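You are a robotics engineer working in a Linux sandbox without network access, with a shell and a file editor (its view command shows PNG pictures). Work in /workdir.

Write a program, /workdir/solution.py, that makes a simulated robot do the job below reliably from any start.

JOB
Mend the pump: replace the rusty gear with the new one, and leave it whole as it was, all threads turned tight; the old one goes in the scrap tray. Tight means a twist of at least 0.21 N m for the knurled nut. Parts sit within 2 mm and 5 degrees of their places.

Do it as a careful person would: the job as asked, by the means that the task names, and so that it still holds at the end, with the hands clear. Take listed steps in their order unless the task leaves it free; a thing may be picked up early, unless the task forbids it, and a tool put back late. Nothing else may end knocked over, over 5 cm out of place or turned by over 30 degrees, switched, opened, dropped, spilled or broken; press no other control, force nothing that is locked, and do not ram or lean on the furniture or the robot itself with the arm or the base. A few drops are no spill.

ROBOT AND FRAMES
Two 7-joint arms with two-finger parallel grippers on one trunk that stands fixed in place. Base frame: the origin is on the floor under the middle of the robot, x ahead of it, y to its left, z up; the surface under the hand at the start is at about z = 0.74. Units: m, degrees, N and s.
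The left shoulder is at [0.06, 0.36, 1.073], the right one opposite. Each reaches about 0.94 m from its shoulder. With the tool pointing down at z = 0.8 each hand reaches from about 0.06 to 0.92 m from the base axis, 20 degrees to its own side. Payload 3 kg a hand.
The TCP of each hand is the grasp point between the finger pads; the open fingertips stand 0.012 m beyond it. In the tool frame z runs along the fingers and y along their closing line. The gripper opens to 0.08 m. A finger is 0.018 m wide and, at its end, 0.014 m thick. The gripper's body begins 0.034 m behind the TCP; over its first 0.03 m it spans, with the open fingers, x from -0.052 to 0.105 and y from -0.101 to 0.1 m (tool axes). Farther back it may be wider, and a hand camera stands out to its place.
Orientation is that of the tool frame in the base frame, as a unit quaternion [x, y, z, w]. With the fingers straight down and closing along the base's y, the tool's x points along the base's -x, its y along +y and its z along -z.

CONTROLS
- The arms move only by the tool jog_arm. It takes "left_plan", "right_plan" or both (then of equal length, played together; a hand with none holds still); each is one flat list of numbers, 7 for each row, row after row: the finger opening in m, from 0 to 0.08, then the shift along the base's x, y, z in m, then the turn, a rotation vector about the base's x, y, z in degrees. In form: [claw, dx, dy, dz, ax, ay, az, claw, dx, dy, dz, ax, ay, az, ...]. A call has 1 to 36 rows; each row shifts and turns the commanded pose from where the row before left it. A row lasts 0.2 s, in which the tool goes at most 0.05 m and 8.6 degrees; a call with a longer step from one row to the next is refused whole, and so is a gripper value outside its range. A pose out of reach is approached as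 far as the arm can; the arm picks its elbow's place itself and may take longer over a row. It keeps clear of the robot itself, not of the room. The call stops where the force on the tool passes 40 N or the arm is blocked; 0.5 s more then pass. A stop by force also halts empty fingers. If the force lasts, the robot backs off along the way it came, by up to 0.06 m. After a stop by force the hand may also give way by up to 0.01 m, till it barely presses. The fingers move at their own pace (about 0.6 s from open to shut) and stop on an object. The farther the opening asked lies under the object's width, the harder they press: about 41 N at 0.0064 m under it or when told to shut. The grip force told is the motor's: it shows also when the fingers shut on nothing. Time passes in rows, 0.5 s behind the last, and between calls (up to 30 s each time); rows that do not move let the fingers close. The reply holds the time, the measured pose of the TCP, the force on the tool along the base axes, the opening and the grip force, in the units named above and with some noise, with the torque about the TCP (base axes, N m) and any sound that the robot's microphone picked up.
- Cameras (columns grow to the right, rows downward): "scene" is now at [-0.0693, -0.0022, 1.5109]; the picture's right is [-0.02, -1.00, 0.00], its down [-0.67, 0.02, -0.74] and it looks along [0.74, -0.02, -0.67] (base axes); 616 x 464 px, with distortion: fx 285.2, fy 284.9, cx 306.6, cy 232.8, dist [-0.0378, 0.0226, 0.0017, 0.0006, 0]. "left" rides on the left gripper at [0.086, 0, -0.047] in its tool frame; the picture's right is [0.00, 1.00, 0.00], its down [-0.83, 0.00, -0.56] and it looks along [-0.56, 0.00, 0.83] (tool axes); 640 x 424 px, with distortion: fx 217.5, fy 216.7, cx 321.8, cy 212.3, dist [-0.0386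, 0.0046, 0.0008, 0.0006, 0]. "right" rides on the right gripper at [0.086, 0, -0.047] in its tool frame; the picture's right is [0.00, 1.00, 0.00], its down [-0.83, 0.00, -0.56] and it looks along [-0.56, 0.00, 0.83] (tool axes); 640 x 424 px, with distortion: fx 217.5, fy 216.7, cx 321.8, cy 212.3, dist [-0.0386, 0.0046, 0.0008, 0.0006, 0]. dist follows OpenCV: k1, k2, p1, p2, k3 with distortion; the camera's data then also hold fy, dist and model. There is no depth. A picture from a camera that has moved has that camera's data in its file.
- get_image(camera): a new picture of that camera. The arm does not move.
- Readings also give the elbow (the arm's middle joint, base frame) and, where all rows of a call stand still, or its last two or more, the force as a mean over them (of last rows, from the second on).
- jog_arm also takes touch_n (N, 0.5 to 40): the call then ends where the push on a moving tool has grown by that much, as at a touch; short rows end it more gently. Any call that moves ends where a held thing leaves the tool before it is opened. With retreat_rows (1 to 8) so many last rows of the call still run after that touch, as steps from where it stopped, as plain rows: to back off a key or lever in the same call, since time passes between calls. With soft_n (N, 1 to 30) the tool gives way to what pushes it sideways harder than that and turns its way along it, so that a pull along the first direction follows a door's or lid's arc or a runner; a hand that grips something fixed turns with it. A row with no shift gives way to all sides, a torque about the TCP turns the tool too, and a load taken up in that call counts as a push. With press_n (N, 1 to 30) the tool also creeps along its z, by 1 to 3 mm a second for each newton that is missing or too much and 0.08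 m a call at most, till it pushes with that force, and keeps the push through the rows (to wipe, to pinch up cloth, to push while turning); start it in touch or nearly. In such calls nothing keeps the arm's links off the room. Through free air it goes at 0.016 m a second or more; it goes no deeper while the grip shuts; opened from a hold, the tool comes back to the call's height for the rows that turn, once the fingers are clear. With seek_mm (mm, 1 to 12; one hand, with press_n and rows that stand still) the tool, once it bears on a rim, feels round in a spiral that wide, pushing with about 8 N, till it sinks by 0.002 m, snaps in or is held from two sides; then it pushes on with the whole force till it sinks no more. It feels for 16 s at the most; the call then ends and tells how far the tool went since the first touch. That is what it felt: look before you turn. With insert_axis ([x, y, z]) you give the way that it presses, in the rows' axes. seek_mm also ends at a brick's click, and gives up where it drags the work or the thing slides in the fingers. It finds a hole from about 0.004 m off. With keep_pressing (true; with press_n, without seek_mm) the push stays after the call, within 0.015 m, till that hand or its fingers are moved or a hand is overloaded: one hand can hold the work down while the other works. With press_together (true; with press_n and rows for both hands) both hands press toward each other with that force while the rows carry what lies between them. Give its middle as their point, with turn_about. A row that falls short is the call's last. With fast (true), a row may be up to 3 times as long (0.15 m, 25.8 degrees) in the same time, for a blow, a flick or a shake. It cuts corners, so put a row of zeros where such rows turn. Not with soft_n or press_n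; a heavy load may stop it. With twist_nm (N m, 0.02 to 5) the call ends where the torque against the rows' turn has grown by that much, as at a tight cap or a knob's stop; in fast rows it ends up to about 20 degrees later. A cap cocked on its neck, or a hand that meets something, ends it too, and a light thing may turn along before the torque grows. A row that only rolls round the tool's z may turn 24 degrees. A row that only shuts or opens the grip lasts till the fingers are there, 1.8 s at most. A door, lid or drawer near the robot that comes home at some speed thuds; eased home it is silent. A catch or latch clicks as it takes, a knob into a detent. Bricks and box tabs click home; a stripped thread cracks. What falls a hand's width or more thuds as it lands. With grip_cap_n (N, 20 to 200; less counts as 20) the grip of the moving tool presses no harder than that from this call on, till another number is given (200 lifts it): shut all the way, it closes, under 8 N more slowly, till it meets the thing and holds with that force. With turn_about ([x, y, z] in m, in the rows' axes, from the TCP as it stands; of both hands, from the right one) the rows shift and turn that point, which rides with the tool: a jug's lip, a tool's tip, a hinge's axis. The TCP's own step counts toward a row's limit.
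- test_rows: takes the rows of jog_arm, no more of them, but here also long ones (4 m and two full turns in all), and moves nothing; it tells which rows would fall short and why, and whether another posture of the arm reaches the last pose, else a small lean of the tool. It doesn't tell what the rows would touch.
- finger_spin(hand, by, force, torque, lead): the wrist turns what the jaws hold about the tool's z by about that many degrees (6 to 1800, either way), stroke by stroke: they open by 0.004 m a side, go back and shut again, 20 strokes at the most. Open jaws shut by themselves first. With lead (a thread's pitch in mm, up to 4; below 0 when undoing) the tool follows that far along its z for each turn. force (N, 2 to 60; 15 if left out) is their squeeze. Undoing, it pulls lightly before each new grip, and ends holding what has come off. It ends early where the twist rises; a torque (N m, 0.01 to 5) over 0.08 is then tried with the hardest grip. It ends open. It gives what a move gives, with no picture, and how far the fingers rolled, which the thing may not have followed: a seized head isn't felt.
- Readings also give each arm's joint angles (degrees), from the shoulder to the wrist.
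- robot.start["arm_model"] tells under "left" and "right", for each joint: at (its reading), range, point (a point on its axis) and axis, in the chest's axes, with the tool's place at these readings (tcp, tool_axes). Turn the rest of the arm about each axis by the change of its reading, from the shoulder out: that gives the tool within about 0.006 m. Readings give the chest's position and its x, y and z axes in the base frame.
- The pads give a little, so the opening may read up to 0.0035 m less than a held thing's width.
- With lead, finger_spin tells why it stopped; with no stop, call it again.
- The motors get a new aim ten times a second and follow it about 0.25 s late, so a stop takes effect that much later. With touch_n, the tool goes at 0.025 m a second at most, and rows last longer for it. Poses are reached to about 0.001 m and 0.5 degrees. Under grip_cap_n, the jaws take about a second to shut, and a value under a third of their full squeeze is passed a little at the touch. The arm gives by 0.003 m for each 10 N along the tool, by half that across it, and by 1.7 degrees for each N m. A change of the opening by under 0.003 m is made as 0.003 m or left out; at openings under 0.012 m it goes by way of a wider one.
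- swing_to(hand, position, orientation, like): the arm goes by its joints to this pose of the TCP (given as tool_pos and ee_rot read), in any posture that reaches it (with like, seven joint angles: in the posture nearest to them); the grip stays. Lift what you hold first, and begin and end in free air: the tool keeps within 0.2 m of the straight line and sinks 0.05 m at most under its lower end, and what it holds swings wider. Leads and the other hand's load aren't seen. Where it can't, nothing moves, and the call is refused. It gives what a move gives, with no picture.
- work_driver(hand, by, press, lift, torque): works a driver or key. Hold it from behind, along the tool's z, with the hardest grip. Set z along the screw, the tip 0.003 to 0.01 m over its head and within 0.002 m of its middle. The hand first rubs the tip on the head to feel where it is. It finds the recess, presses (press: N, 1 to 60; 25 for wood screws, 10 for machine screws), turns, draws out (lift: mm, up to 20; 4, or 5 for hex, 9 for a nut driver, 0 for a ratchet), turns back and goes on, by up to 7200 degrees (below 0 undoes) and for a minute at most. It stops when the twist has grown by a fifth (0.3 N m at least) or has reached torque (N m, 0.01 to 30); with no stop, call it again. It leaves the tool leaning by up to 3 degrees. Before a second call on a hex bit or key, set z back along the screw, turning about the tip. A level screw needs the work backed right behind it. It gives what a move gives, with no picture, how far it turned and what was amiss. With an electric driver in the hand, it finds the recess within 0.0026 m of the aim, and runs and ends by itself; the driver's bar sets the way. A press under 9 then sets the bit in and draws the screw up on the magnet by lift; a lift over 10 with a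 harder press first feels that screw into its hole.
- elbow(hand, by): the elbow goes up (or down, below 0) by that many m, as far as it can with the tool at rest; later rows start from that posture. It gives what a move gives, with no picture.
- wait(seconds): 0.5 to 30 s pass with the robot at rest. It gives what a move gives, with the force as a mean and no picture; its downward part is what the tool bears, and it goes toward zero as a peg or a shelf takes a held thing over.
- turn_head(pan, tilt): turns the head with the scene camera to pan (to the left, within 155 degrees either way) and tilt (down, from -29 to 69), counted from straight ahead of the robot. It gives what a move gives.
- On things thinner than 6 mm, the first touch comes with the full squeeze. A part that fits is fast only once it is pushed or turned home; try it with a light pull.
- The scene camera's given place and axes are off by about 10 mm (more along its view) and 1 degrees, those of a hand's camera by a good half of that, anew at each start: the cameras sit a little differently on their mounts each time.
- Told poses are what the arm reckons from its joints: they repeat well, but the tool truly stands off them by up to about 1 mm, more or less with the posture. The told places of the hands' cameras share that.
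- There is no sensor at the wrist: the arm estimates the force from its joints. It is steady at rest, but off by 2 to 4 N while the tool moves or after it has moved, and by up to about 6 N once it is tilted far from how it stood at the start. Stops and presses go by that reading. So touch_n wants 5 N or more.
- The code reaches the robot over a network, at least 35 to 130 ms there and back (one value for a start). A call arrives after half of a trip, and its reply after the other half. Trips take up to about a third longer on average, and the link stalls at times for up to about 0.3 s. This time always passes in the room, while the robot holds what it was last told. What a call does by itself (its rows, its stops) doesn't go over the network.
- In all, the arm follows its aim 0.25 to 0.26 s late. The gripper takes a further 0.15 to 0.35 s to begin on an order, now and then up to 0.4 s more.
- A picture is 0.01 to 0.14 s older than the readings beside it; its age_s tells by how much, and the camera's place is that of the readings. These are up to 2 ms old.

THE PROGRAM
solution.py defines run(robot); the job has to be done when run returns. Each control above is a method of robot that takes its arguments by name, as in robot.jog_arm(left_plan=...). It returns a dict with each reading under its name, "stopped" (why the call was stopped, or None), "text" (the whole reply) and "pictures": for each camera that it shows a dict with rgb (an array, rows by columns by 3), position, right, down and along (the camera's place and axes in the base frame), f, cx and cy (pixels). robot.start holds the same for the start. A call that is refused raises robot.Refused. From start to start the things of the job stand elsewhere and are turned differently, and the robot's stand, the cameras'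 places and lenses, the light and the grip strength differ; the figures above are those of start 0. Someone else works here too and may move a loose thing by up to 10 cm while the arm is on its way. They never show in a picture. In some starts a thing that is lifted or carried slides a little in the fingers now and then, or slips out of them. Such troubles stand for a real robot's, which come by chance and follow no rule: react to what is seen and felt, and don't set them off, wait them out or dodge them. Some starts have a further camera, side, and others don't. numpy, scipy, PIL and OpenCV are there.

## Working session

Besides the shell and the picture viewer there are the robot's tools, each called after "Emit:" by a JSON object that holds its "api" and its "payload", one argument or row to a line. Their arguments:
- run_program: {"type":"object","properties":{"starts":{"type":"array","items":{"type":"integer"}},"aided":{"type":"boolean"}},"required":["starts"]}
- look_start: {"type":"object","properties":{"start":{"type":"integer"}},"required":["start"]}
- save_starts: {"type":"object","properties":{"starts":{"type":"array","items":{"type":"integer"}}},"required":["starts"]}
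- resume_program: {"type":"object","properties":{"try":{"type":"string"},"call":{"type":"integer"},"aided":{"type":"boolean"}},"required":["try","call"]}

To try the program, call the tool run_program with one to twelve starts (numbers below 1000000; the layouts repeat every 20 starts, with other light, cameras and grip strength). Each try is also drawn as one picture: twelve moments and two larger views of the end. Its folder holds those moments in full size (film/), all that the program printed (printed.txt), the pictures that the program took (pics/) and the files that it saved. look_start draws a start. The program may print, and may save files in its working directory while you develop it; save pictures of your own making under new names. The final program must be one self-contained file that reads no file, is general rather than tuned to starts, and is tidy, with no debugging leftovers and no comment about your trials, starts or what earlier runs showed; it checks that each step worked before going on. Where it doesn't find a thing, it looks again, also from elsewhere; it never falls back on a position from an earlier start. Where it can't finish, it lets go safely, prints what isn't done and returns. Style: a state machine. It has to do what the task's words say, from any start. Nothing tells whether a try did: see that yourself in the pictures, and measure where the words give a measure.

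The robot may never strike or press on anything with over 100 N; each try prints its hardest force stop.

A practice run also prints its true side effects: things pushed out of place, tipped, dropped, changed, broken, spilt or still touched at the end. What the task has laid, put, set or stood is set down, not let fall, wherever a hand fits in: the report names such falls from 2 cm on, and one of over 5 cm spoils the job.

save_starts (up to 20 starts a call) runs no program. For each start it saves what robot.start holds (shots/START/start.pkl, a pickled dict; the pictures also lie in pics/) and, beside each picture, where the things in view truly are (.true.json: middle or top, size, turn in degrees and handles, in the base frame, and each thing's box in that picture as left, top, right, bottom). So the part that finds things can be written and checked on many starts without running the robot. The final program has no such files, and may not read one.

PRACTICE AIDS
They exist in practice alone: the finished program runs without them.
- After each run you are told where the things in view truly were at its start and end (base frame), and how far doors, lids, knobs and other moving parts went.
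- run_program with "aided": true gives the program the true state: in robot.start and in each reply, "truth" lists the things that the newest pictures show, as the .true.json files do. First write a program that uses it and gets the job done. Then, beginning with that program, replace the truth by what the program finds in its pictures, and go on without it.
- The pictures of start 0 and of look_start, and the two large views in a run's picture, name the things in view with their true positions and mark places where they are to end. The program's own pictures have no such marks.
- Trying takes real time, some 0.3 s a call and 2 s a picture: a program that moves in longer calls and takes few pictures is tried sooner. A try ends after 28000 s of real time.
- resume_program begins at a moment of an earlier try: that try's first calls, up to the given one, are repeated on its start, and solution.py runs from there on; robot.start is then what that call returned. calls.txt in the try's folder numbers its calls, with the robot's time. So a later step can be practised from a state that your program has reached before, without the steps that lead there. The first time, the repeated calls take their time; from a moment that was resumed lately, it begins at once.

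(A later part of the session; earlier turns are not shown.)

```bash
cd /workdir; ls; wc -l src/*.py; cat build.sh; cat dbg.py; cat lg.sh
```

```text
build.sh
dbg.py
dev.py
dims.py
dims1.pkl
dims2.pkl
ed.py
lay.py
lg.sh
lib0.py
mont.py
mount2.pkl
mv.py
pics
runs
shots
show_truth.py
solution.py
src
src_v1
src_v2
start0
t1.py
t_anchor.py
t_cal.py
t_far.py
t_fit1.py
t_fit2.py
t_fit3.py
t_flip.py
t_g.py
t_g2.py
t_hue.py
t_id.py
t_l2.py
t_l3.py
t_load.py
t_map.py
t_map2.py
t_map3.py
t_plan.py
t_pump.py
t_st.py
t_tray.py
t_v.py
t_x.py
v
   12 src/0_head.py
  233 src/a_geom.py
  114 src/b_models.py
  277 src/c_fit.py
   73 src/d_table.py
  272 src/e_things.py
  211 src/f_hand.py
  316 src/g_bench.py
  177 src/h_worker.py
  492 src/i_job.py
 2177 total
#!/bin/bash
# build.sh [dbg]
cd /workdir
python3 - "$1" <<'P'
import glob,sys
s='\n\n'.join(open(f).read().rstrip('\n')+'\n' for f in sorted(glob.glob('src/*.py')))
if sys.argv[1]: s+=open('dbg.py').read()
compile(s,'s','exec'); open('solution.py','w').write(s); print(len(s.split('\n')),'lines')
P


# ======================= development only =======================
import time as _time, pickle as _pickle, traceback as _tb
np.set_printoptions(precision=1,suppress=True,linewidth=220)
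_LOG=open('log.txt','w',buffering=1); _J=[None]; _T0=_time.time(); _TRUTH={}; _N=[0]; _print=print
def log(*a):
    t=max(h.readings['time'] for h in _J[0].hands) if _J[0] else 0
    _print(f'{t:6.1f}',*a,file=_LOG)
def print(*a):
    _print(*a); log('>>',*a)
def _p(T):
    return f'({T[0,3]*1e3:.1f},{T[1,3]*1e3:.1f},{T[2,3]*1e3:.1f}) tilt {tilt_of(T):.1f} yaw {bearing(T[:3,0]):.1f}'
def _t(h,T):
    return f'({T[0,3]*1e3:.1f},{T[1,3]*1e3:.1f},{T[2,3]*1e3:.1f}) yaw {h.yaw_of(T):.1f} lean {lean_of(T)}'
def _truth(thing):
    key={'cover':'pump cover','tray':'scrap tray','block':'gear block'}.get(thing.name,'knurled nut' if 'nut' in thing.name else thing.name)
    c=[t for t in _TRUTH.get('now',[]) if t['name']==key and 'centre' in t]
    if not c or thing.pose is None: return ''
    t=min(c,key=lambda t:norm(np.array(t['centre'])-thing.middle))
    return f" | truth-est {(np.array(t['centre'])-thing.middle)*1e3} tilt {t['tilt']} yaw {t['yaw']}"
def _wrap(cls,name,after):
    f=getattr(cls,name)
    def g(self,*a,**k):
        t=_time.process_time(); r=f(self,*a,**k); after(self,r,_time.process_time()-t,*a,**k); return r
    setattr(cls,name,g)
def _state(name):
    f=getattr(Job,name)
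    def g(self):
        _J[0]=self; log('==',name.upper(),self.part.name if self.part else '',self.goal.name if self.goal else '',f'real {_time.time()-_T0:.0f} cpu {_time.process_time():.0f} call {_N[0]}')
        return f(self)
    setattr(Job,name,g)
for _s in State:
    if _s is not State.END: _state(_s.name.lower())
_jog0=Hand.jog
def _jog(h,rows,**k):
    try: return _jog0(h,rows,**k)
    finally:
        snd=[x for x in h.readings['text'].split('\n') if 'sound' in x.lower() or 'heard' in x.lower()]; st=h.readings['stopped']
        log('   jog',h.name[0],len(rows),k or '',_t(h,h.pose),'gap',round(h.gap*1e3,1),'F',np.array(h.reading('contact_force')),'err',(h.pose-h.aim)[:3,3]*1e3,'q',*[round(a) for a in h.reading('joint angles')],'STOP '+st[:110] if st else '',*snd)
Hand.jog=_jog
_wrap(Hand,'can_pass',lambda h,r,dt,*p:log('   can_pass',h.name,r,*[_t(h,T) for T in p]))
_SC=[]
for _c in (Box,Gear,Nut,Flange): _wrap(_c,'likeness',lambda s,r,dt,views,pose,bl:_SC.append(f'{r:.2f}@{tilt_of(pose):.0f}'))
def _sc():
    s=' '.join(sorted(_SC)[::-1][:3] if len(_SC)>3 else _SC); _SC.clear(); return s
def _ident(b,r,dt,th,views,pt):
    old=th.pose; th.pose=r[0]; _META.setdefault('identify',[]).append((th.name,[v.n for v in views],pt,old))
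    log('  identify',th.name,f'{r[1]:.2f}','near',pt*1e3,_p(th.pose) if r[1] else '',_sc(),f'{dt:.1f}s',_truth(th), f'seat-miss {(th.pose-th.seat)[:3,3]*1e3}' if r[1] and th.seat is not None and th.on_pump else ''); th.pose=old
_wrap(Bench,'identify',_ident)
_wrap(Bench,'confirm',lambda b,r,dt,th,v:log('  confirm',th.name,r,_p(th.pose),_sc(),_truth(th)))
_wrap(Bench,'read_teeth',lambda b,r,dt,*a:log('  teeth',bearing(b.drive[:3,0])))
_wrap(Bench,'error_in',lambda b,r,dt,v:r.any() and log('   anchor',r*1e3))
_wrap(Bench,'leads',lambda b,r,dt,th,v:log('  leads',th.name,*[p[:2]*1e3 for p in r[:6]],f'{dt:.1f}s'))
_wrap(Worker,'measure',lambda w,r,dt:log('  pump',_p(w.bench.pump),*[(h.name,(h.mount.pose-h.mount.told)[:3,3]*1e3,h.offset*1e3,h.mount.grey*100,round(h.mount.clarity,2)) for h in w.hands]))
_lal=Worker.look_at_load
def _look_at_load(self):
    g=self.hand.grip
    try: return _lal(self)
    finally:
        n=self.hand.grip; log('  load',self.hand.load.name,'grip change',(n-g)[:3,3]*1e3,rotation_vector(n@inverse(g)),_p(self.hand.load.pose),_sc(),_truth(self.hand.load), 'target-miss',(self.hand.load.pose-self.target)[:3,3]*1e3)
Worker.look_at_load=_look_at_load
class _R:
    def __init__(s,r): s._r=r; s.start=r.start; s.Refused=r.Refused
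    def __getattr__(s,n):
        def f(**k):
            _N[0]+=1; r=getattr(s._r,n)(**k)
            if 'truth' in r: _TRUTH['now']=r['truth']
            if n=='get_image': log('   pic',_N[0],k['camera'])
            if n=='test_rows' and 'fall short' in r['text']: log('   ',r['text'][:200].replace('\n',' '))
            return r
        return f
def _look(h,v,dt):
    v.n=_N[0]
    _META[_N[0]]=dict(told=v.tool,gap=v.gap,mount=v.mount.pose,mtold=v.mount.told,grey=v.mount.grey,clarity=v.mount.clarity,hand=h.name,grip=h.grip,
        things={t.name:t.pose for t in _J[0].bench.things} if _J[0].bench else None,pump=_J[0].bench.pump if _J[0].bench else None)
    _META[_N[0]]['truth']=_TRUTH.get('now'); _META[_N[0]]['load']=h.load and h.load.name
    _pickle.dump(_META,open('meta.pkl','wb'))
_META={}; _wrap(Hand,'look',_look)
DROP=0.3
_rng=np.random.default_rng(); _ga=Hand.go_along; _INCARRY=[0]; _DROPS=[0]
def _go_along(h,path):
    if _INCARRY[0] and h.load is not None and _DROPS[0]<5 and _rng.random()<DROP:
        _DROPS[0]+=1; k=_rng.integers(2,max(3,len(path)-3)); path=path[:k+4]; rows=h.rows(path); h.aim=path[-1]
        for r in rows[k:]: r[0]=min(OPEN,h.gap+0.008)
        log('DROP',h.load.name,_p(path[k]@h.grip)); h.jog(rows); h.jog([[0.0]+[0]*6]); raise Trouble('dropped for a test')
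    return _ga(h,path)
Hand.go_along=_go_along
_carry=Job.carry
def _c(self):
    _INCARRY[0]=1
    try: return _carry(self)
    finally: _INCARRY[0]=0
Job.carry=_c
def run(robot):
    try: Job(_R(robot)).run()
    except Exception: log(_tb.format_exc()); raise
_wrap(Hand,'unwind',lambda h,r,dt,t:log('  unwind',h.name,_t(h,h.pose),h.reading('joint angles'),h.readings['stopped']))
_wrap(Job,'wind',lambda j,r,dt,*a,**k:log('  wound',r,'est z',round(j.part.pose[2,3]*1e3+16,1),'grip',j.hand.reading('gripper_force'),_truth(j.part)))
_wrap(Hand,'seek',lambda h,r,dt:log('  seek',r,_t(h,h.pose),h.readings['stopped'][:90] if h.readings['stopped'] else ''))
MOST_TROUBLES=12
#!/bin/bash
# lg.sh run pattern n [all]
f=$(ls -d runs/$1*|head -1)/log.txt
awk -v p="$2" '$0~p{f=1} f' $f | if [ -z "$4" ]; then grep -v ' jog \| pic '; else grep -v ' pic '; fi | sed 's/real.*call/call/; s/the force on the tool changed by as much.*/TOUCH/; s/stopped in row/row/; s/(right hand): //; s/  */ /g' | cut -c1-220 | head -$3
```

```bash
cd /workdir; cat src/0_head.py src/a_geom.py src/b_models.py
```

```text
import math
from contextlib import suppress
from enum import Enum, auto
from functools import cached_property

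import cv2
import numpy as np
from numpy.linalg import norm
from scipy import ndimage
from scipy.optimize import least_squares, minimize
from scipy.spatial import ConvexHull, cKDTree
from scipy.spatial.transform import Rotation
# ----------------------------------------------------------------------------
# Poses (4 x 4 matrices; lengths in m, angles in degrees)
# ----------------------------------------------------------------------------

MM = 0.001
UP = np.array([0.0, 0.0, 1.0])


def first(items):
    return items[0]


def shift(x=0.0, y=0.0, z=0.0):
    T = np.eye(4)
    T[:3, 3] = x, y, z
    return T


def turn(x=0.0, y=0.0, z=0.0):
    """The pose that turns by the rotation vector (x, y, z)."""
    T = np.eye(4)
    T[:3, :3] = cv2.Rodrigues(np.radians([x, y, z]))[0]
    return T


def inverse(T):
    I = np.eye(4)
    I[:3, :3] = T[:3, :3].T
    I[:3, 3] = -I[:3, :3] @ T[:3, 3]
    return I


def carry(T, points):
    return points @ T[:3, :3].T + T[:3, 3]


def placed(T, position):
    """T's orientation at another position."""
    return shift(*(np.asarray(position) - T[:3, 3])) @ T


def nudged(T, x):
    """T shifted by x[:3] and turned about its own origin by x[3:6], in the outer axes."""
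    return placed(turn(*x[3:6]) @ T, T[:3, 3] + x[:3])


def rotation_vector(T):
    return Rotation.from_matrix(T[:3, :3]).as_rotvec(degrees=True)


def angle_between(a, b):
    cosine = np.dot(a, b) / max(norm(a) * norm(b), 1e-12)
    return math.degrees(math.acos(min(max(cosine, -1), 1)))


def bearing(v):
    return math.degrees(math.atan2(v[1], v[0]))


def wrapped(angle, period=360.0):
    return (angle + period / 2) % period - period / 2


def tilt_of(T):
    return angle_between(T[:3, 2], UP)


def distance(A, B):
    return norm(A[:3, 3] - B[:3, 3])


def twist_between(A, B):
    return norm(rotation_vector(inverse(A) @ B))


def at_height(point, z):
    return np.array([point[0], point[1], z])


def level_with(T, z):
    return shift(z=z - T[2, 3]) @ T


def raised_to(T, z):
    return level_with(T, max(z, T[2, 3]))


def stance(position, yaw, lean=(0, 0)):
    """A tool pose: pointing down, turned by yaw, then leaning by a level rotation vector."""
    return shift(*position) @ turn(*lean) @ turn(z=yaw) @ np.diag([-1.0, 1, -1, 1])


def lean_of(tool):
    axis = np.array([tool[1, 2], -tool[0, 2]])
    return axis / max(norm(axis), 1e-9) * angle_between(tool[:3, 2], -UP)


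# ----------------------------------------------------------------------------
# Shapes: convex prisms, with the edges that show in a picture
# ----------------------------------------------------------------------------

def circle(radius, x=0.0, y=0.0, corners=28):
    a = np.linspace(0, 2 * np.pi, corners, endpoint=False)
    return np.c_[x + radius * np.cos(a), y + radius * np.sin(a)]


def oblong(length, width, radius=0.0, x=0.0, y=0.0):
    """A rectangle with rounded corners."""
    outline = []
    for k, (sx, sy) in enumerate(((1, 1), (-1, 1), (-1, -1), (1, -1))):
        for a in np.radians(90 * k + np.linspace(0, 90, 6 if radius else 1)):
            outline.append((x + sx * (length / 2 - radius) + radius * math.cos(a),
                            y + sy * (width / 2 - radius) + radius * math.sin(a)))
    return np.array(outline)


def along_outline(outline, spacing):
    """Evenly spaced points on a closed outline, and its direction at each."""
    steps = np.roll(outline, -1, axis=0) - outline
    ends = np.r_[0, np.cumsum(norm(steps, axis=1))]
    count = max(4, round(ends[-1] / spacing))
    s = (np.arange(count) + 0.5) * ends[-1] / count
    k = np.searchsorted(ends, s) - 1
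    direction = steps[k] / norm(steps[k], axis=1)[:, None]
    return outline[k] + direction * (s - ends[k])[:, None], direction


class Shape:
    """A rigid shape. It is described in mm and kept in m.

    Each edge point has two normals; it shows where the eye is on the same side of both.
    """

    def __init__(self, spacing):
        self.spacing = spacing
        self.normals, self.offsets, self.first_face = np.zeros((0, 3)), np.zeros(0), []
        self.points, self.tangents = np.zeros((0, 3)), np.zeros((0, 3))
        self.facing = np.zeros((0, 2, 3))
        self.skin = np.zeros((0, 3))
        self.radius, self.middle = 0.0, np.zeros(3)

    def _edge(self, points, tangents, facing, frame):
        axes = frame[:3, :3].T
        self.points = np.r_[self.points, carry(frame, points * MM)]
        self.tangents = np.r_[self.tangents, tangents @ axes * self.spacing * MM]
        self.facing = np.r_[self.facing, np.broadcast_to(facing, (len(points), 2, 3)) @ axes]
        return self

    def _faces(self, normals, offsets, first_face):
        self.first_face += [len(self.offsets) + k for k in first_face]
        self.normals, self.offsets = np.r_[self.normals, normals], np.r_[self.offsets, offsets]

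    def _cover(self, points):
        self.skin = np.r_[self.skin, points]
        self.radius = norm(self.skin, axis=1).max()
        self.middle = (self.skin.min(0) + self.skin.max(0)) / 2
        return self

    def join(self, other, x, z):
        """Adds another shape, shifted along x and z."""
        by = np.array([x, 0, z]) * MM
        self._faces(other.normals, other.offsets + other.normals @ by, other.first_face)
        self._edge((other.points + by) / MM, other.tangents / (self.spacing * MM), other.facing, np.eye(4))
        return self._cover(other.skin + by)

    def curve(self, outline, z, side=0, frame=np.eye(4), where=None):
        """A closed edge at height z. Side 1 keeps its near side alone, -1 its far side."""
        p, t = along_outline(outline, self.spacing)
        if where:
            p, t = p[where(p)], t[where(p)]
        t = np.c_[t, np.zeros(len(t))]
        facing = np.stack([side * np.cross(t, UP), np.tile(UP, (len(t), 1))], 1)
        return self._edge(np.c_[p, np.full(len(p), z)], t, facing, frame)

    def line(self, a, b, frame=np.eye(4), facing=0.0):
        a, b = np.array(a, float), np.array(b, float)
        count = max(1, round(norm(b - a) / self.spacing))
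        points = a + np.outer((np.arange(count) + 0.5) / count, b - a)
        return self._edge(points, np.tile((b - a) / norm(b - a), (count, 1)), facing, frame)

    def prism(self, outline, low, high, edges="", frame=np.eye(4)):
        """A solid over a convex, anticlockwise outline, with the edges that are named."""
        steps = np.roll(outline, -1, axis=0) - outline
        out = np.c_[steps[:, 1], -steps[:, 0], 0 * steps[:, 0]] / norm(steps, axis=1)[:, None]
        normals = np.r_[out, [UP, -UP]] @ frame[:3, :3].T
        offsets = np.r_[(out[:, :2] * outline).sum(1), high, -low] * MM + normals @ frame[:3, 3]
        self._faces(normals, offsets, [0])
        if "top" in edges:
            self.curve(outline, high, frame=frame)
        if "bottom" in edges:
            self.curve(outline, low, frame=frame)
        if "sides" in edges:
            for k, corner in enumerate(outline):
                self.line((*corner, low), (*corner, high), frame, (out[k - 1], -out[k]))
        gap = 3 * self.spacing
        rim, middle = along_outline(outline, gap)[0], outline.mean(0)
        rings = max(1, round(norm(rim - middle, axis=1).min() / gap))
        layers = [(rim, z) for z in np.linspace(low, high, 2 + int((high - low) / gap))]
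        layers += [(middle + (rim - middle) * k / rings, z)
                   for k in range(1, rings) for z in (low, high)]
        skin = np.concatenate([np.c_[ring, np.full(len(ring), z)] for ring, z in layers])
        return self._cover(carry(frame, skin * MM))

    def distances(self, points, widened=0.0):
        """How far points (in the shape's frame) lie outside it at least; below 0 inside."""
        beyond = points @ self.normals.T - self.offsets - widened * norm(self.normals[:, :2], axis=1)
        return np.maximum.reduceat(beyond, self.first_face, axis=1).min(1)

    @cached_property
    def corners(self):
        return self.skin[ConvexHull(self.skin).vertices]

    def hides(self, points, eye):
        """Which of the points (in the shape's frame) it hides from the eye."""
        hidden = np.zeros(len(points), bool)
        rays = points - eye
        near = norm(np.cross(rays, eye), axis=1) < self.radius * norm(rays, axis=1)
        if near.any():
            offsets = self.offsets - 0.4 * MM
            at_point = (points[near] @ self.normals.T - offsets).astype(np.float32)
            at_eye = (self.normals @ eye - offsets).astype(np.float32)
            crossing = at_point / (at_point - at_eye + 1e-12)
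            enters = np.where(at_point > 0, np.where(at_eye > 0, 2, crossing), 0)
            leaves = np.where((at_point <= 0) & (at_eye > 0), crossing, 1)
            hidden[near] = (np.maximum.reduceat(enters, self.first_face, axis=1)
                            < np.minimum.reduceat(leaves, self.first_face, axis=1)).any(1)
        return hidden

    def edges_from(self, eye):
        """The indices of the edge points that show from the eye (in the shape's frame)."""
        sides = (self.facing * (eye - self.points)[:, None]).sum(2)
        shown = np.flatnonzero(sides[:, 0] * sides[:, 1] >= 0)
        return shown[~self.hides(self.points[shown], eye)]
# ----------------------------------------------------------------------------
# The things of the job. Each has its origin at its foot and z up;
# the pump's x runs along it, toward the drive gear.
# ----------------------------------------------------------------------------

TEETH = 13
TOOTH = 360 / TEETH
STUD_X, GEAR_X = 58.0, 19.5
GEAR_Z, PLATE_Z, COVER_Z, NUT_Z = 19.0, 54.0, 62.0, 76.0
PITCH, THREAD = 1.25 * MM, 8 * MM
FLANGE = oblong(140, 58, 16)


def polar(corners):
    r, a = np.array(corners).T
    return np.c_[r * np.cos(np.radians(a)), r * np.sin(np.radians(a))]


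def with_shaft(shape, top):
    shape.prism(circle(7, corners=20), 34.3, top - 1.2, "sides")
    return shape.curve(circle(7), top - 1.2, 1).curve(circle(5.8), top, -1)


def gear_shape(top):
    """A gear with a tooth on its x axis, a short stub below and a shaft up to `top`."""
    flank = [(15.8, 5.0), (18.0, 7.7), (20.3, 5.7), (22.45, 1.4)]
    tooth = [(r, -a) for r, a in flank] + flank[::-1]
    outline = polar([(r, a + k * TOOTH) for k in range(TEETH) for r, a in tooth])
    shape = Shape(1.3).prism(circle(15.8, corners=TEETH), 14.7, 34.3)
    shape.curve(outline, 14.7).curve(outline, 34.3)
    shape.prism(circle(7, corners=20), 1, 14.7, "bottom sides")
    for k in range(TEETH):
        solid = polar([(15, -6), (18.3, -7.5), (22.45, 0), (18.3, 7.5), (15, 6)])
        shape.prism(solid, 14.7, 34.3, "sides", turn(z=k * TOOTH))
    return with_shaft(shape, top)


def casing_shape():
    shape = Shape(2.5).prism(oblong(200.6, 104.5, 6.5), 0, 8.5, "top bottom sides")
    shape.prism(FLANGE, 8.5, 52.4, "bottom sides").curve(FLANGE, 52.4, 1).curve(FLANGE, 53.9, -1)
    for x in (-1, 1):
        shape.prism(circle(3.9, x * STUD_X, corners=12), 54, 85.4, "sides")
        shape.curve(circle(3, x * STUD_X), 85.4)
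        shape.curve(circle(23.1, x * GEAR_X, corners=60), 53.6, where=lambda p: p[:, 0] * x > 1)
        port = shift(z=31.4 * MM) @ turn(x=90 * x)
        shape.prism(circle(10.4, corners=16), 29, 41.9, "top", port)
        for y in (-1, 1):
            shape.prism(circle(6.4, x * 86, y * 39, corners=12), 8.5, 12.3, "top")
    return shape


def plate_shape():
    shape = Shape(2.5).prism(FLANGE, 0.5, 7.7, "top bottom sides")
    for x in (-1, 1):
        shape.curve(circle(5.4, x * STUD_X), 7.8).curve(circle(8.1, x * GEAR_X), 7.8)
    return shape


def cover_shape():
    shape = Shape(2.5).prism(FLANGE, 0.9, 13, "top bottom sides").curve(circle(7.3, GEAR_X), 20)
    for x in (-1, 1):
        shape.prism(circle(13.8, x * GEAR_X), 13.3, 19.8, "top bottom sides")
        shape.curve(circle(4.2, x * STUD_X), 13.7).curve(circle(4.2, x * STUD_X), 0.2)
        shape.curve(circle(7.3, x * GEAR_X), 0.2)
    return shape


def nut_shape():
    shape = Shape(1.3).prism(circle(8), 0.3, 19, "bottom sides")
    shape.prism(circle(13.9), 19, 31.2, "bottom sides").curve(circle(4.3), 31.8)
    return shape.curve(circle(13.75), 31.3, 1).curve(circle(13.3), 32, -1).curve(circle(4.3), 0.2)


def tray_shape():
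    rim = oblong(149.5, 119.5, 9)
    shape = Shape(3.0).prism(rim, 0, 4, "bottom").curve(rim, 29)
    for x, y, length, width in ((73, 0, 4, 110), (-73, 0, 4, 110), (0, 58, 140, 4), (0, -58, 140, 4)):
        shape.prism(oblong(length, width, x=x, y=y), 4, 30)
    return shape


CASING, PLATE, COVER, NUT, TRAY = casing_shape(), plate_shape(), cover_shape(), nut_shape(), tray_shape()
GEAR, DRIVE_GEAR, SHAFT = gear_shape(55), gear_shape(79), with_shaft(Shape(1.3), 79)
PUMP = (Shape(2.5).join(CASING, 0, 0).join(SHAFT, GEAR_X, GEAR_Z).join(PLATE, 0, PLATE_Z)
        .join(COVER, 0, COVER_Z).join(NUT, -STUD_X, NUT_Z).join(NUT, STUD_X, NUT_Z))
BASE, BODY = Shape(2.5).prism(oblong(200, 104), 0, 8.5), Shape(2.5).prism(FLANGE, 8.5, 54)
BLOCK = Shape(3.0).prism(oblong(82, 64), 0, 24, "top bottom sides").curve(circle(8), 24)

# The hand, in the tool frame; a finger is given from its pad's face outward.
FINGERTIP = 12 * MM
FINGER = Shape(6.0).prism(oblong(18, 14, y=7), -6, 12).prism(
    np.array([(7, -5), (7, -36), (27, -36), (27, -24), (14, -5)], float), -10.5, 10.5,
    frame=turn(y=90) @ turn(z=90))
PALM = (Shape(12.0).prism(oblong(60, 202), -105, -34).prism(oblong(144, 50, x=18), -100, -38)
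        .prism(oblong(20, 50, x=98), -100, -48)
        .prism(circle(85, corners=8), -145, -105).prism(circle(55, corners=8), -260, -145))
PALM_FRONT = Shape(12.0).prism(oblong(44, 202), -105, -33)
WRIST = Shape(15.0).prism(circle(65, corners=8), -65, 65)


def pad_edges(side):
    """The outline of a finger's dark pad, by which the camera is set right."""
    shape = Shape(0.8)
    for a, b in (((8.87, 1.5, 9.84), (8.87, 8, 9.84)), ((8.87, 9.34, 8.5), (8.87, 9.43, -5)),
                 ((6, 8.37, -5.44), (-8, 8.37, -5.44)), ((-8.54, 2, -5.44), (-8.54, 8, -5.44))):
        shape.line(np.multiply(a, (1, side, 1)), np.multiply(b, (1, side, 1)))
    return shape


PAD_EDGES = {side: pad_edges(side) for side in (1, -1)}


def fingers(tool, gap):
    return [(FINGER, tool @ turn(z=a) @ shift(y=gap / 2)) for a in (0, 180)]
```

```bash
cd /workdir; cat src/c_fit.py src/d_table.py
```

```text
# ----------------------------------------------------------------------------
# Pictures, and fitting shapes to their edges
# ----------------------------------------------------------------------------

def camera_pose(picture):
    T = shift(*picture["position"])
    axes = np.c_[picture["right"], picture["down"], picture["along"]]
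    T[:3, :3] = Rotation.from_matrix(axes).as_matrix()
    return T


class Mount:
    """A hand's camera: its pose in the tool frame, the table's hue in it, and how clear it is."""

    def __init__(self, told):
        self.told, self.pose = told, told
        self.grey, self.clarity = np.zeros(2), 1.0


class View:
    """A picture of a hand camera, with the hand's pose and opening."""

    def __init__(self, picture, mount, position, gap):
        self.mount, self.gap = mount, gap
        self.tool = placed(camera_pose(picture) @ inverse(mount.told), position)
        self.focal = np.array([picture["f"], picture.get("fy", picture["f"])])
        self.centre = np.array([picture["cx"], picture["cy"]])
        self.dist = np.array(picture.get("dist", np.zeros(5)), float)
        self.rgb = np.asarray(picture["rgb"], np.float32)
        self.size = np.array(self.rgb.shape[1::-1])
        smooth = cv2.GaussianBlur(self.rgb, (0, 0), 0.7) / np.median(self.rgb)
        gx, gy = (cv2.Scharr(smooth, cv2.CV_32F, *d, scale=1 / 32) for d in ((1, 0), (0, 1)))
        self.tensor = np.dstack([(gx * gx - gy * gy).mean(2), (2 * gx * gy).mean(2)])
        self.clear_edge = 0.015 + 2.0 * math.sqrt(np.median(norm(self.tensor, axis=2)))

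    @property
    def camera(self):
        return self.tool @ self.mount.pose

    @property
    def hand(self):
        return [(PALM_FRONT, self.tool), *fingers(self.tool, self.gap)]

    @cached_property
    def crests(self):
        """For edges of eight directions: how much more a pixel is on one than its neighbours."""
        maps = []
        for a in np.arange(8) * np.pi / 4:
            square = np.maximum(self.tensor @ np.float32([math.cos(a), math.sin(a)]), 0)
            edge = square / (square + self.clear_edge ** 2)
            maps.append(cv2.GaussianBlur(edge, (0, 0), 0.6) - cv2.GaussianBlur(edge, (0, 0), 3.5))
        return np.pad(np.array(maps), ((0, 0), (1, 1), (1, 1)))

    @cached_property
    def raw_hue(self):
        """Redness and blueness, as logarithms."""
        r, g, b = np.log(cv2.GaussianBlur(self.rgb, (0, 0), 1.3) + 4).transpose(2, 0, 1)
        return np.dstack([r - g, b - g])

    def hue_within(self, hue, tolerance):
        return norm(self.raw_hue - self.mount.grey - hue, axis=2) < tolerance

    @cached_property
    def bare(self):
        """The pixels that show the bare table: wide, even stretches of its hue."""
        light = np.log(cv2.GaussianBlur(self.rgb.mean(2), (0, 0), 1.3) + 4)
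        even = np.hypot(*np.gradient(light)) < 0.022
        even = ndimage.binary_opening(even & self.hue_within((0, 0), 0.04), iterations=2)
        labels = ndimage.label(even)[0]
        return even & (np.bincount(labels.ravel()) > 2500)[labels]

    def project(self, points):
        """The pixels of points that are given in the camera's frame."""
        p = np.clip(points[..., :2] / np.maximum(points[..., 2:], 1e-3), -2.5, 2.5)
        k1, k2, p1, p2, k3 = self.dist
        x, y = p[..., 0], p[..., 1]
        r2 = x * x + y * y
        scale = 1 + r2 * (k1 + r2 * (k2 + r2 * k3))
        return np.stack([x * scale + 2 * p1 * x * y + p2 * (r2 + 2 * x * x),
                         y * scale + 2 * p2 * x * y + p1 * (r2 + 2 * y * y)],
                        -1) * self.focal + self.centre

    def pixels(self, points):
        return self.project(carry(inverse(self.camera), points))

    def on_level(self, pixel, z):
        """Where the ray through a pixel meets the level z."""
        K = np.diag([*self.focal, 1.0])
        K[:2, 2] = self.centre
        ray = self.camera[:3, :3] @ [*cv2.undistortPoints(np.array(pixel, float), K, self.dist).flat, 1]
        return self.camera[:3, 3] + ray * (z - self.camera[2, 3]) / min(ray[2], -1e-3)

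    def inside(self, pixels, border=4):
        return ((pixels > border) & (pixels < self.size - 1 - border)).all(-1)

    def sees(self, points, blockers=()):
        """Which of the points lie in the picture, not behind a blocker."""
        seen = self.inside(self.pixels(points))
        for shape, T in blockers:
            back = inverse(T)
            seen[seen] = ~shape.hides(carry(back, points[seen]), carry(back, self.camera[:3, 3]))
        return seen

    def silhouette(self, shape, pose):
        """A mask of the pixels within a shape's convex outline."""
        outline = cv2.convexHull((self.pixels(carry(pose, shape.corners)) * 8).astype(np.int32))
        return cv2.fillConvexPoly(np.zeros(self.size[::-1], np.uint8), outline, 1, shift=3)

    def contrast(self, pixels, normals):
        """The picture's slope at pixels[i, j] across an edge with the normal normals[i]."""
        a, b = cv2.remap(self.tensor, pixels.astype(np.float32), None, cv2.INTER_CUBIC).T
        nx, ny = normals.T
        across = (a * (nx * nx - ny * ny) + b * 2 * nx * ny).T
        return np.sqrt(np.maximum(across, 0)) / self.clear_edge


class Trace:
    """The edge points of a shape that should show in a view, as they lie in the picture."""

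    def __init__(self, view, shape, pose, blockers=()):
        to_camera = inverse(view.camera) @ pose
        shown = shape.edges_from(inverse(to_camera)[:3, 3])
        shown = shown[view.sees(carry(pose, shape.points[shown]), blockers)]
        self.view, self.points = view, shape.points[shown]
        self.pixels = view.project(carry(to_camera, self.points))
        steps = view.project(carry(to_camera, self.points + 0.1 * shape.tangents[shown]))
        steps = (steps - self.pixels) * 10
        length = norm(steps, axis=1) + 1e-9
        self.normals = np.c_[steps[:, 1], -steps[:, 0]] / length[:, None]
        self.weights = np.minimum(length, 3.0)

    def profile(self, offsets):
        if not len(self.points):
            return np.zeros((0, len(offsets)))
        return self.view.contrast(
            self.pixels[:, None] + offsets[:, None] * self.normals[:, None], self.normals)

    def snap(self, reach):
        """The nearest clear edge to each point within reach (pixels), and how sure it is."""
        offsets = np.arange(-reach - 1, reach + 1.01, 0.5)
        slope = self.profile(offsets)
        left, middle, right = slope[:, :-2], slope[:, 1:-1], slope[:, 2:]
        merit = ((middle >= left) & (middle > right)) * middle / (middle + 1.5)
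        merit = merit * np.exp(-0.5 * (offsets[1:-1] / reach) ** 2)
        best = np.arange(len(slope)), merit.argmax(1)
        a, b, c = left[best], middle[best], right[best]
        offset = offsets[1:-1][best[1]] + 0.25 * (a - c) / np.minimum(a - 2 * b + c, -1e-6)
        sureness = (merit[best] > 0) * b * b / (b * b + 1)
        return self.pixels + np.clip(offset, -9, 9)[:, None] * self.normals, sureness

    def slid(self, shifts):
        """How well the edges fall on the picture's after each of the shifts (pixels)."""
        every = 1 + len(self.points) // 250
        x, y = (self.pixels[::every, None] + shifts + 1.5).astype(np.int32).transpose(2, 0, 1)
        nx, ny = self.normals[::every].T
        direction = np.round(np.arctan2(ny, nx) * 8 / np.pi).astype(int)[:, None] % 8
        width, height = self.view.size
        found = self.view.crests[direction, y.clip(0, height + 1), x.clip(0, width + 1)]
        return every * self.weights[::every] @ found


def fit(scene, x, spread, reaches=(5, 3, 2, 1.5)):
    """Refines x so that the edges of scene(x) fall on the pictures' edges.

    scene(x) lists (view, shape, pose, blockers); spread is how far each of x may be off.
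    """
    x, spread = np.array(x, float), np.array(spread, float)
    start = x.copy()
    for reach in reaches:
        traces = [Trace(*item) for item in scene(x)]
        snaps = [trace.snap(reach) for trace in traces]
        weights = np.concatenate([t.weights * s[1] for t, s in zip(traces, snaps)]) / 3

        def misses(at):
            return np.concatenate([
                ((view.project(carry(inverse(view.camera) @ pose, trace.points)) - snap[0])
                 * trace.normals).sum(1)
                for (view, _, pose, _), trace, snap in zip(scene(at), traces, snaps)])

        miss = misses(x)
        slopes = np.array([(misses(x + 1e-3 * step) - miss) * 1e3 for step in np.diag(spread)]).T
        step = np.zeros(len(x))
        for _ in range(5):
            w = weights / (1 + ((miss + slopes @ step) / (0.35 * reach)) ** 2) ** 2
            step = -np.linalg.solve(slopes.T * w @ slopes + np.eye(len(x)),
                                    slopes.T * w @ miss + (x - start) / spread)
        x = x + step * spread
    scene(x)
    return x


def refined(views, shape, pose, spread, blockers=(), pivot=None):
    """The pose fitted to the views; spread is along and about the pivot's axes."""
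    if pivot is None:
        pivot = shift(*carry(pose, shape.middle))
    local = inverse(pivot) @ pose

    def moved(x):
        return pivot @ nudged(np.eye(4), x) @ local

    return moved(fit(lambda x: [(view, shape, moved(x), [*view.hand, *blockers]) for view in views],
                     np.zeros(6), spread, (4, 3, 2, 1.5)))


def agreement(views, shape, pose, blockers=()):
    """How well the views bear a shape's edges out: about 0 by chance, 1 at best."""
    traces = [Trace(view, shape, pose, [*view.hand, *blockers]) for view in views]
    length = sum(trace.weights.sum() * trace.view.mount.clarity for trace in traces)
    return sum(trace.slid(np.zeros((1, 2)))[0] for trace in traces) / (0.45 * length + 10)


def search(views, shape, poses, reach, axes=np.eye(3)[:2], blockers=()):
    """Slides each pose along two axes, by up to reach. Returns the poses, the likeliest first."""
    blockers = [[*view.hand, *blockers] for view in views]
    middle = carry(poses[0], shape.middle)
    slopes = [(view.pixels(middle + 1e-3 * axes) - view.pixels(middle)) * 1e3 for view in views]
    step = 1.3 / max(norm(slope, axis=1).max() for slope in slopes)
    grid = np.mgrid[-reach:reach:step, -reach:reach:step].reshape(2, -1).T
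    grid = grid[norm(grid, axis=1) < reach]
    found = []
    for pose in poses:
        scores = sum(Trace(view, shape, pose, hiding).slid(grid @ slope)
                     for view, slope, hiding in zip(views, slopes, blockers))
        found.append((scores.max(), shift(*grid[scores.argmax()] @ axes) @ pose))
    return sorted(found, key=first, reverse=True)


def best_fits(views, shape, poses, reach, spread, blockers=(), count=6):
    """The likeliest poses near the given ones, each unlike the others, fitted to the views."""
    leaders = []
    for _, pose in search(views, shape, poses, reach, blockers=blockers):
        if len(leaders) < count and all(twist_between(pose, other) > 28 for other in leaders):
            leaders.append(pose)
    return [refined(views, shape, pose, spread, blockers) for pose in leaders]


def covering(views, evidence, shape, pose, freedom):
    """Moves a shape to where its silhouettes cover most of the evidence.

    `freedom` lists the ways in which it may move: 0 to 2 along the axes, 3 to 5 about them.
    """
    ways = np.diag([MM, MM, MM, 1, 1, 1])[list(freedom)]

    def loss(x):
        return -sum(cv2.sumElems(cv2.copyTo(weights, view.silhouette(shape, nudged(pose, x @ ways))))[0]
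                    for view, weights in zip(views, evidence))

    x = np.zeros(len(ways))
    for size in (20, 8):
        simplex = x + size * np.eye(len(x) + 1, len(x), -1)
        x = minimize(loss, x, method="Nelder-Mead",
                     options=dict(initial_simplex=simplex, xatol=0.4, fatol=20, maxfev=400)).x
    return nudged(pose, x @ ways)


def pads_in(view):
    """The scene of a view's own finger pads."""
    return [(view, shape, view.tool @ shift(y=side * view.gap / 2), ())
            for side, shape in PAD_EDGES.items()]


def mount_by_pads(view):
    """Moves the view's camera mount to where the open fingers show."""
    mount, pixels = view.mount, np.mgrid[-45:46, -45:46].reshape(2, -1).T
    found = []
    for farther in np.arange(0.84, 1.17, 0.02):
        mount.pose = placed(mount.told, farther * mount.told[:3, 3])
        scores = sum(Trace(*item).slid(pixels) for item in pads_in(view))
        depth = inverse(mount.pose)[2, 3]
        found.append((scores.max(), mount.pose @ shift(*-pixels[scores.argmax()] / view.focal * depth)))
    start = max(found, key=first)[1]

    def scene(x):
        mount.pose = nudged(start, x)
        return pads_in(view)

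    fit(scene, np.zeros(6), [0.005] * 3 + [0.4] * 3, (4, 3, 2, 1.5))
# ----------------------------------------------------------------------------
# The table top
# ----------------------------------------------------------------------------

CELL = 0.004


def cells_round(middle, reach):
    """A level grid of points."""
    x, y = np.mgrid[-reach:reach:CELL, -reach:reach:CELL]
    return np.dstack([x, y, 0 * x]) + middle


def sampled(view, image, cells, blockers):
    """An image's values at the cells, and whether each is in view with no blocker on its ray."""
    beyond = (1.5 * cells - 0.5 * view.camera[:3, 3]).reshape(-1, 3)
    seen = view.sees(beyond, [*view.hand, *blockers]).reshape(cells.shape[:2])
    seen = ndimage.binary_erosion(seen, iterations=2)
    pixels = view.pixels(cells).astype(np.float32)
    return seen * cv2.remap(image.astype(np.float32), pixels, None, cv2.INTER_LINEAR), seen


def spots(views, masks, middle, reach, size, blockers):
    """Places on the level of `middle` where the masks show a patch of about this size."""
    cells = cells_round(middle, reach)
    marks, seen = np.sum([sampled(view, mask, cells, blockers)
                          for view, mask in zip(views, masks)], axis=0)
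    likeness = (marks / np.maximum(seen, 1)) ** 2
    patch = (ndimage.gaussian_filter(likeness, 0.25 * size / CELL)
             - ndimage.gaussian_filter(likeness, 0.8 * size / CELL))
    peaks = (patch == ndimage.maximum_filter(patch, round(size / CELL))) & (patch > 0.17)
    return list(cells[peaks][np.argsort(-patch[peaks])])


class TableMap:
    """Where the table is bare, and where something that isn't known may stand."""

    def __init__(self, middle):
        self.cells = cells_round(middle, 0.7)
        self.z, self.central = middle[2], norm(self.cells - middle, axis=2) < 0.3
        self.bare, self.covered, self.behind_known = np.zeros((3, *self.cells.shape[:2]), bool)
        self.room, self.bank = np.zeros(self.bare.shape), np.zeros((0, 3))

    def add(self, view, known):
        in_view = sampled(view, view.bare, self.cells, ())[1]
        bare, seen = sampled(view, view.bare, self.cells, known)
        sharp = norm(self.cells - view.camera[:3, 3], axis=2) < 0.7
        self.bare |= (bare > 0.5) & sharp
        self.covered |= (bare <= 0.5) & seen & sharp
        self.behind_known |= in_view & ~seen
        # A stretch of the table's hue is something else if it is small, or far from the middle.
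        pieces = ndimage.label(~ndimage.binary_opening(~self.bare, np.ones((5, 5))))[0]
        large = np.bincount(pieces.ravel())[pieces] > 800
        free = (pieces > 0) & large & np.isin(pieces, pieces[self.central])
        self.room = ndimage.distance_transform_edt(free) * CELL
        # What is not known, beyond the table's near edge, counts as a steep bank.
        unknown = ~free & (self.covered | ~self.behind_known) & np.maximum.accumulate(free, axis=0)
        unknown = ndimage.binary_opening(unknown & ~self.footprints(known), np.ones((5, 5)))
        height = np.minimum(2 * ndimage.distance_transform_edt(unknown) * CELL, 0.27)
        self.bank = (self.cells + height[..., None] * UP)[::3, ::3][unknown[::3, ::3]]

    def index(self, points):
        return np.round((points[..., :2] - self.cells[0, 0, :2]) / CELL).astype(np.int32)

    def footprints(self, solids):
        mask = np.zeros(self.bare.shape, np.uint8)
        for shape, T in solids:
            cv2.fillConvexPoly(mask, cv2.convexHull(self.index(carry(T, shape.corners))[:, ::-1].copy()), 1)
        return mask > 0

    def room_at(self, points):
        """How far the bare table reaches round each of the points."""
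        return self.room[tuple(self.index(points).clip(0, len(self.room) - 1).T)]
```

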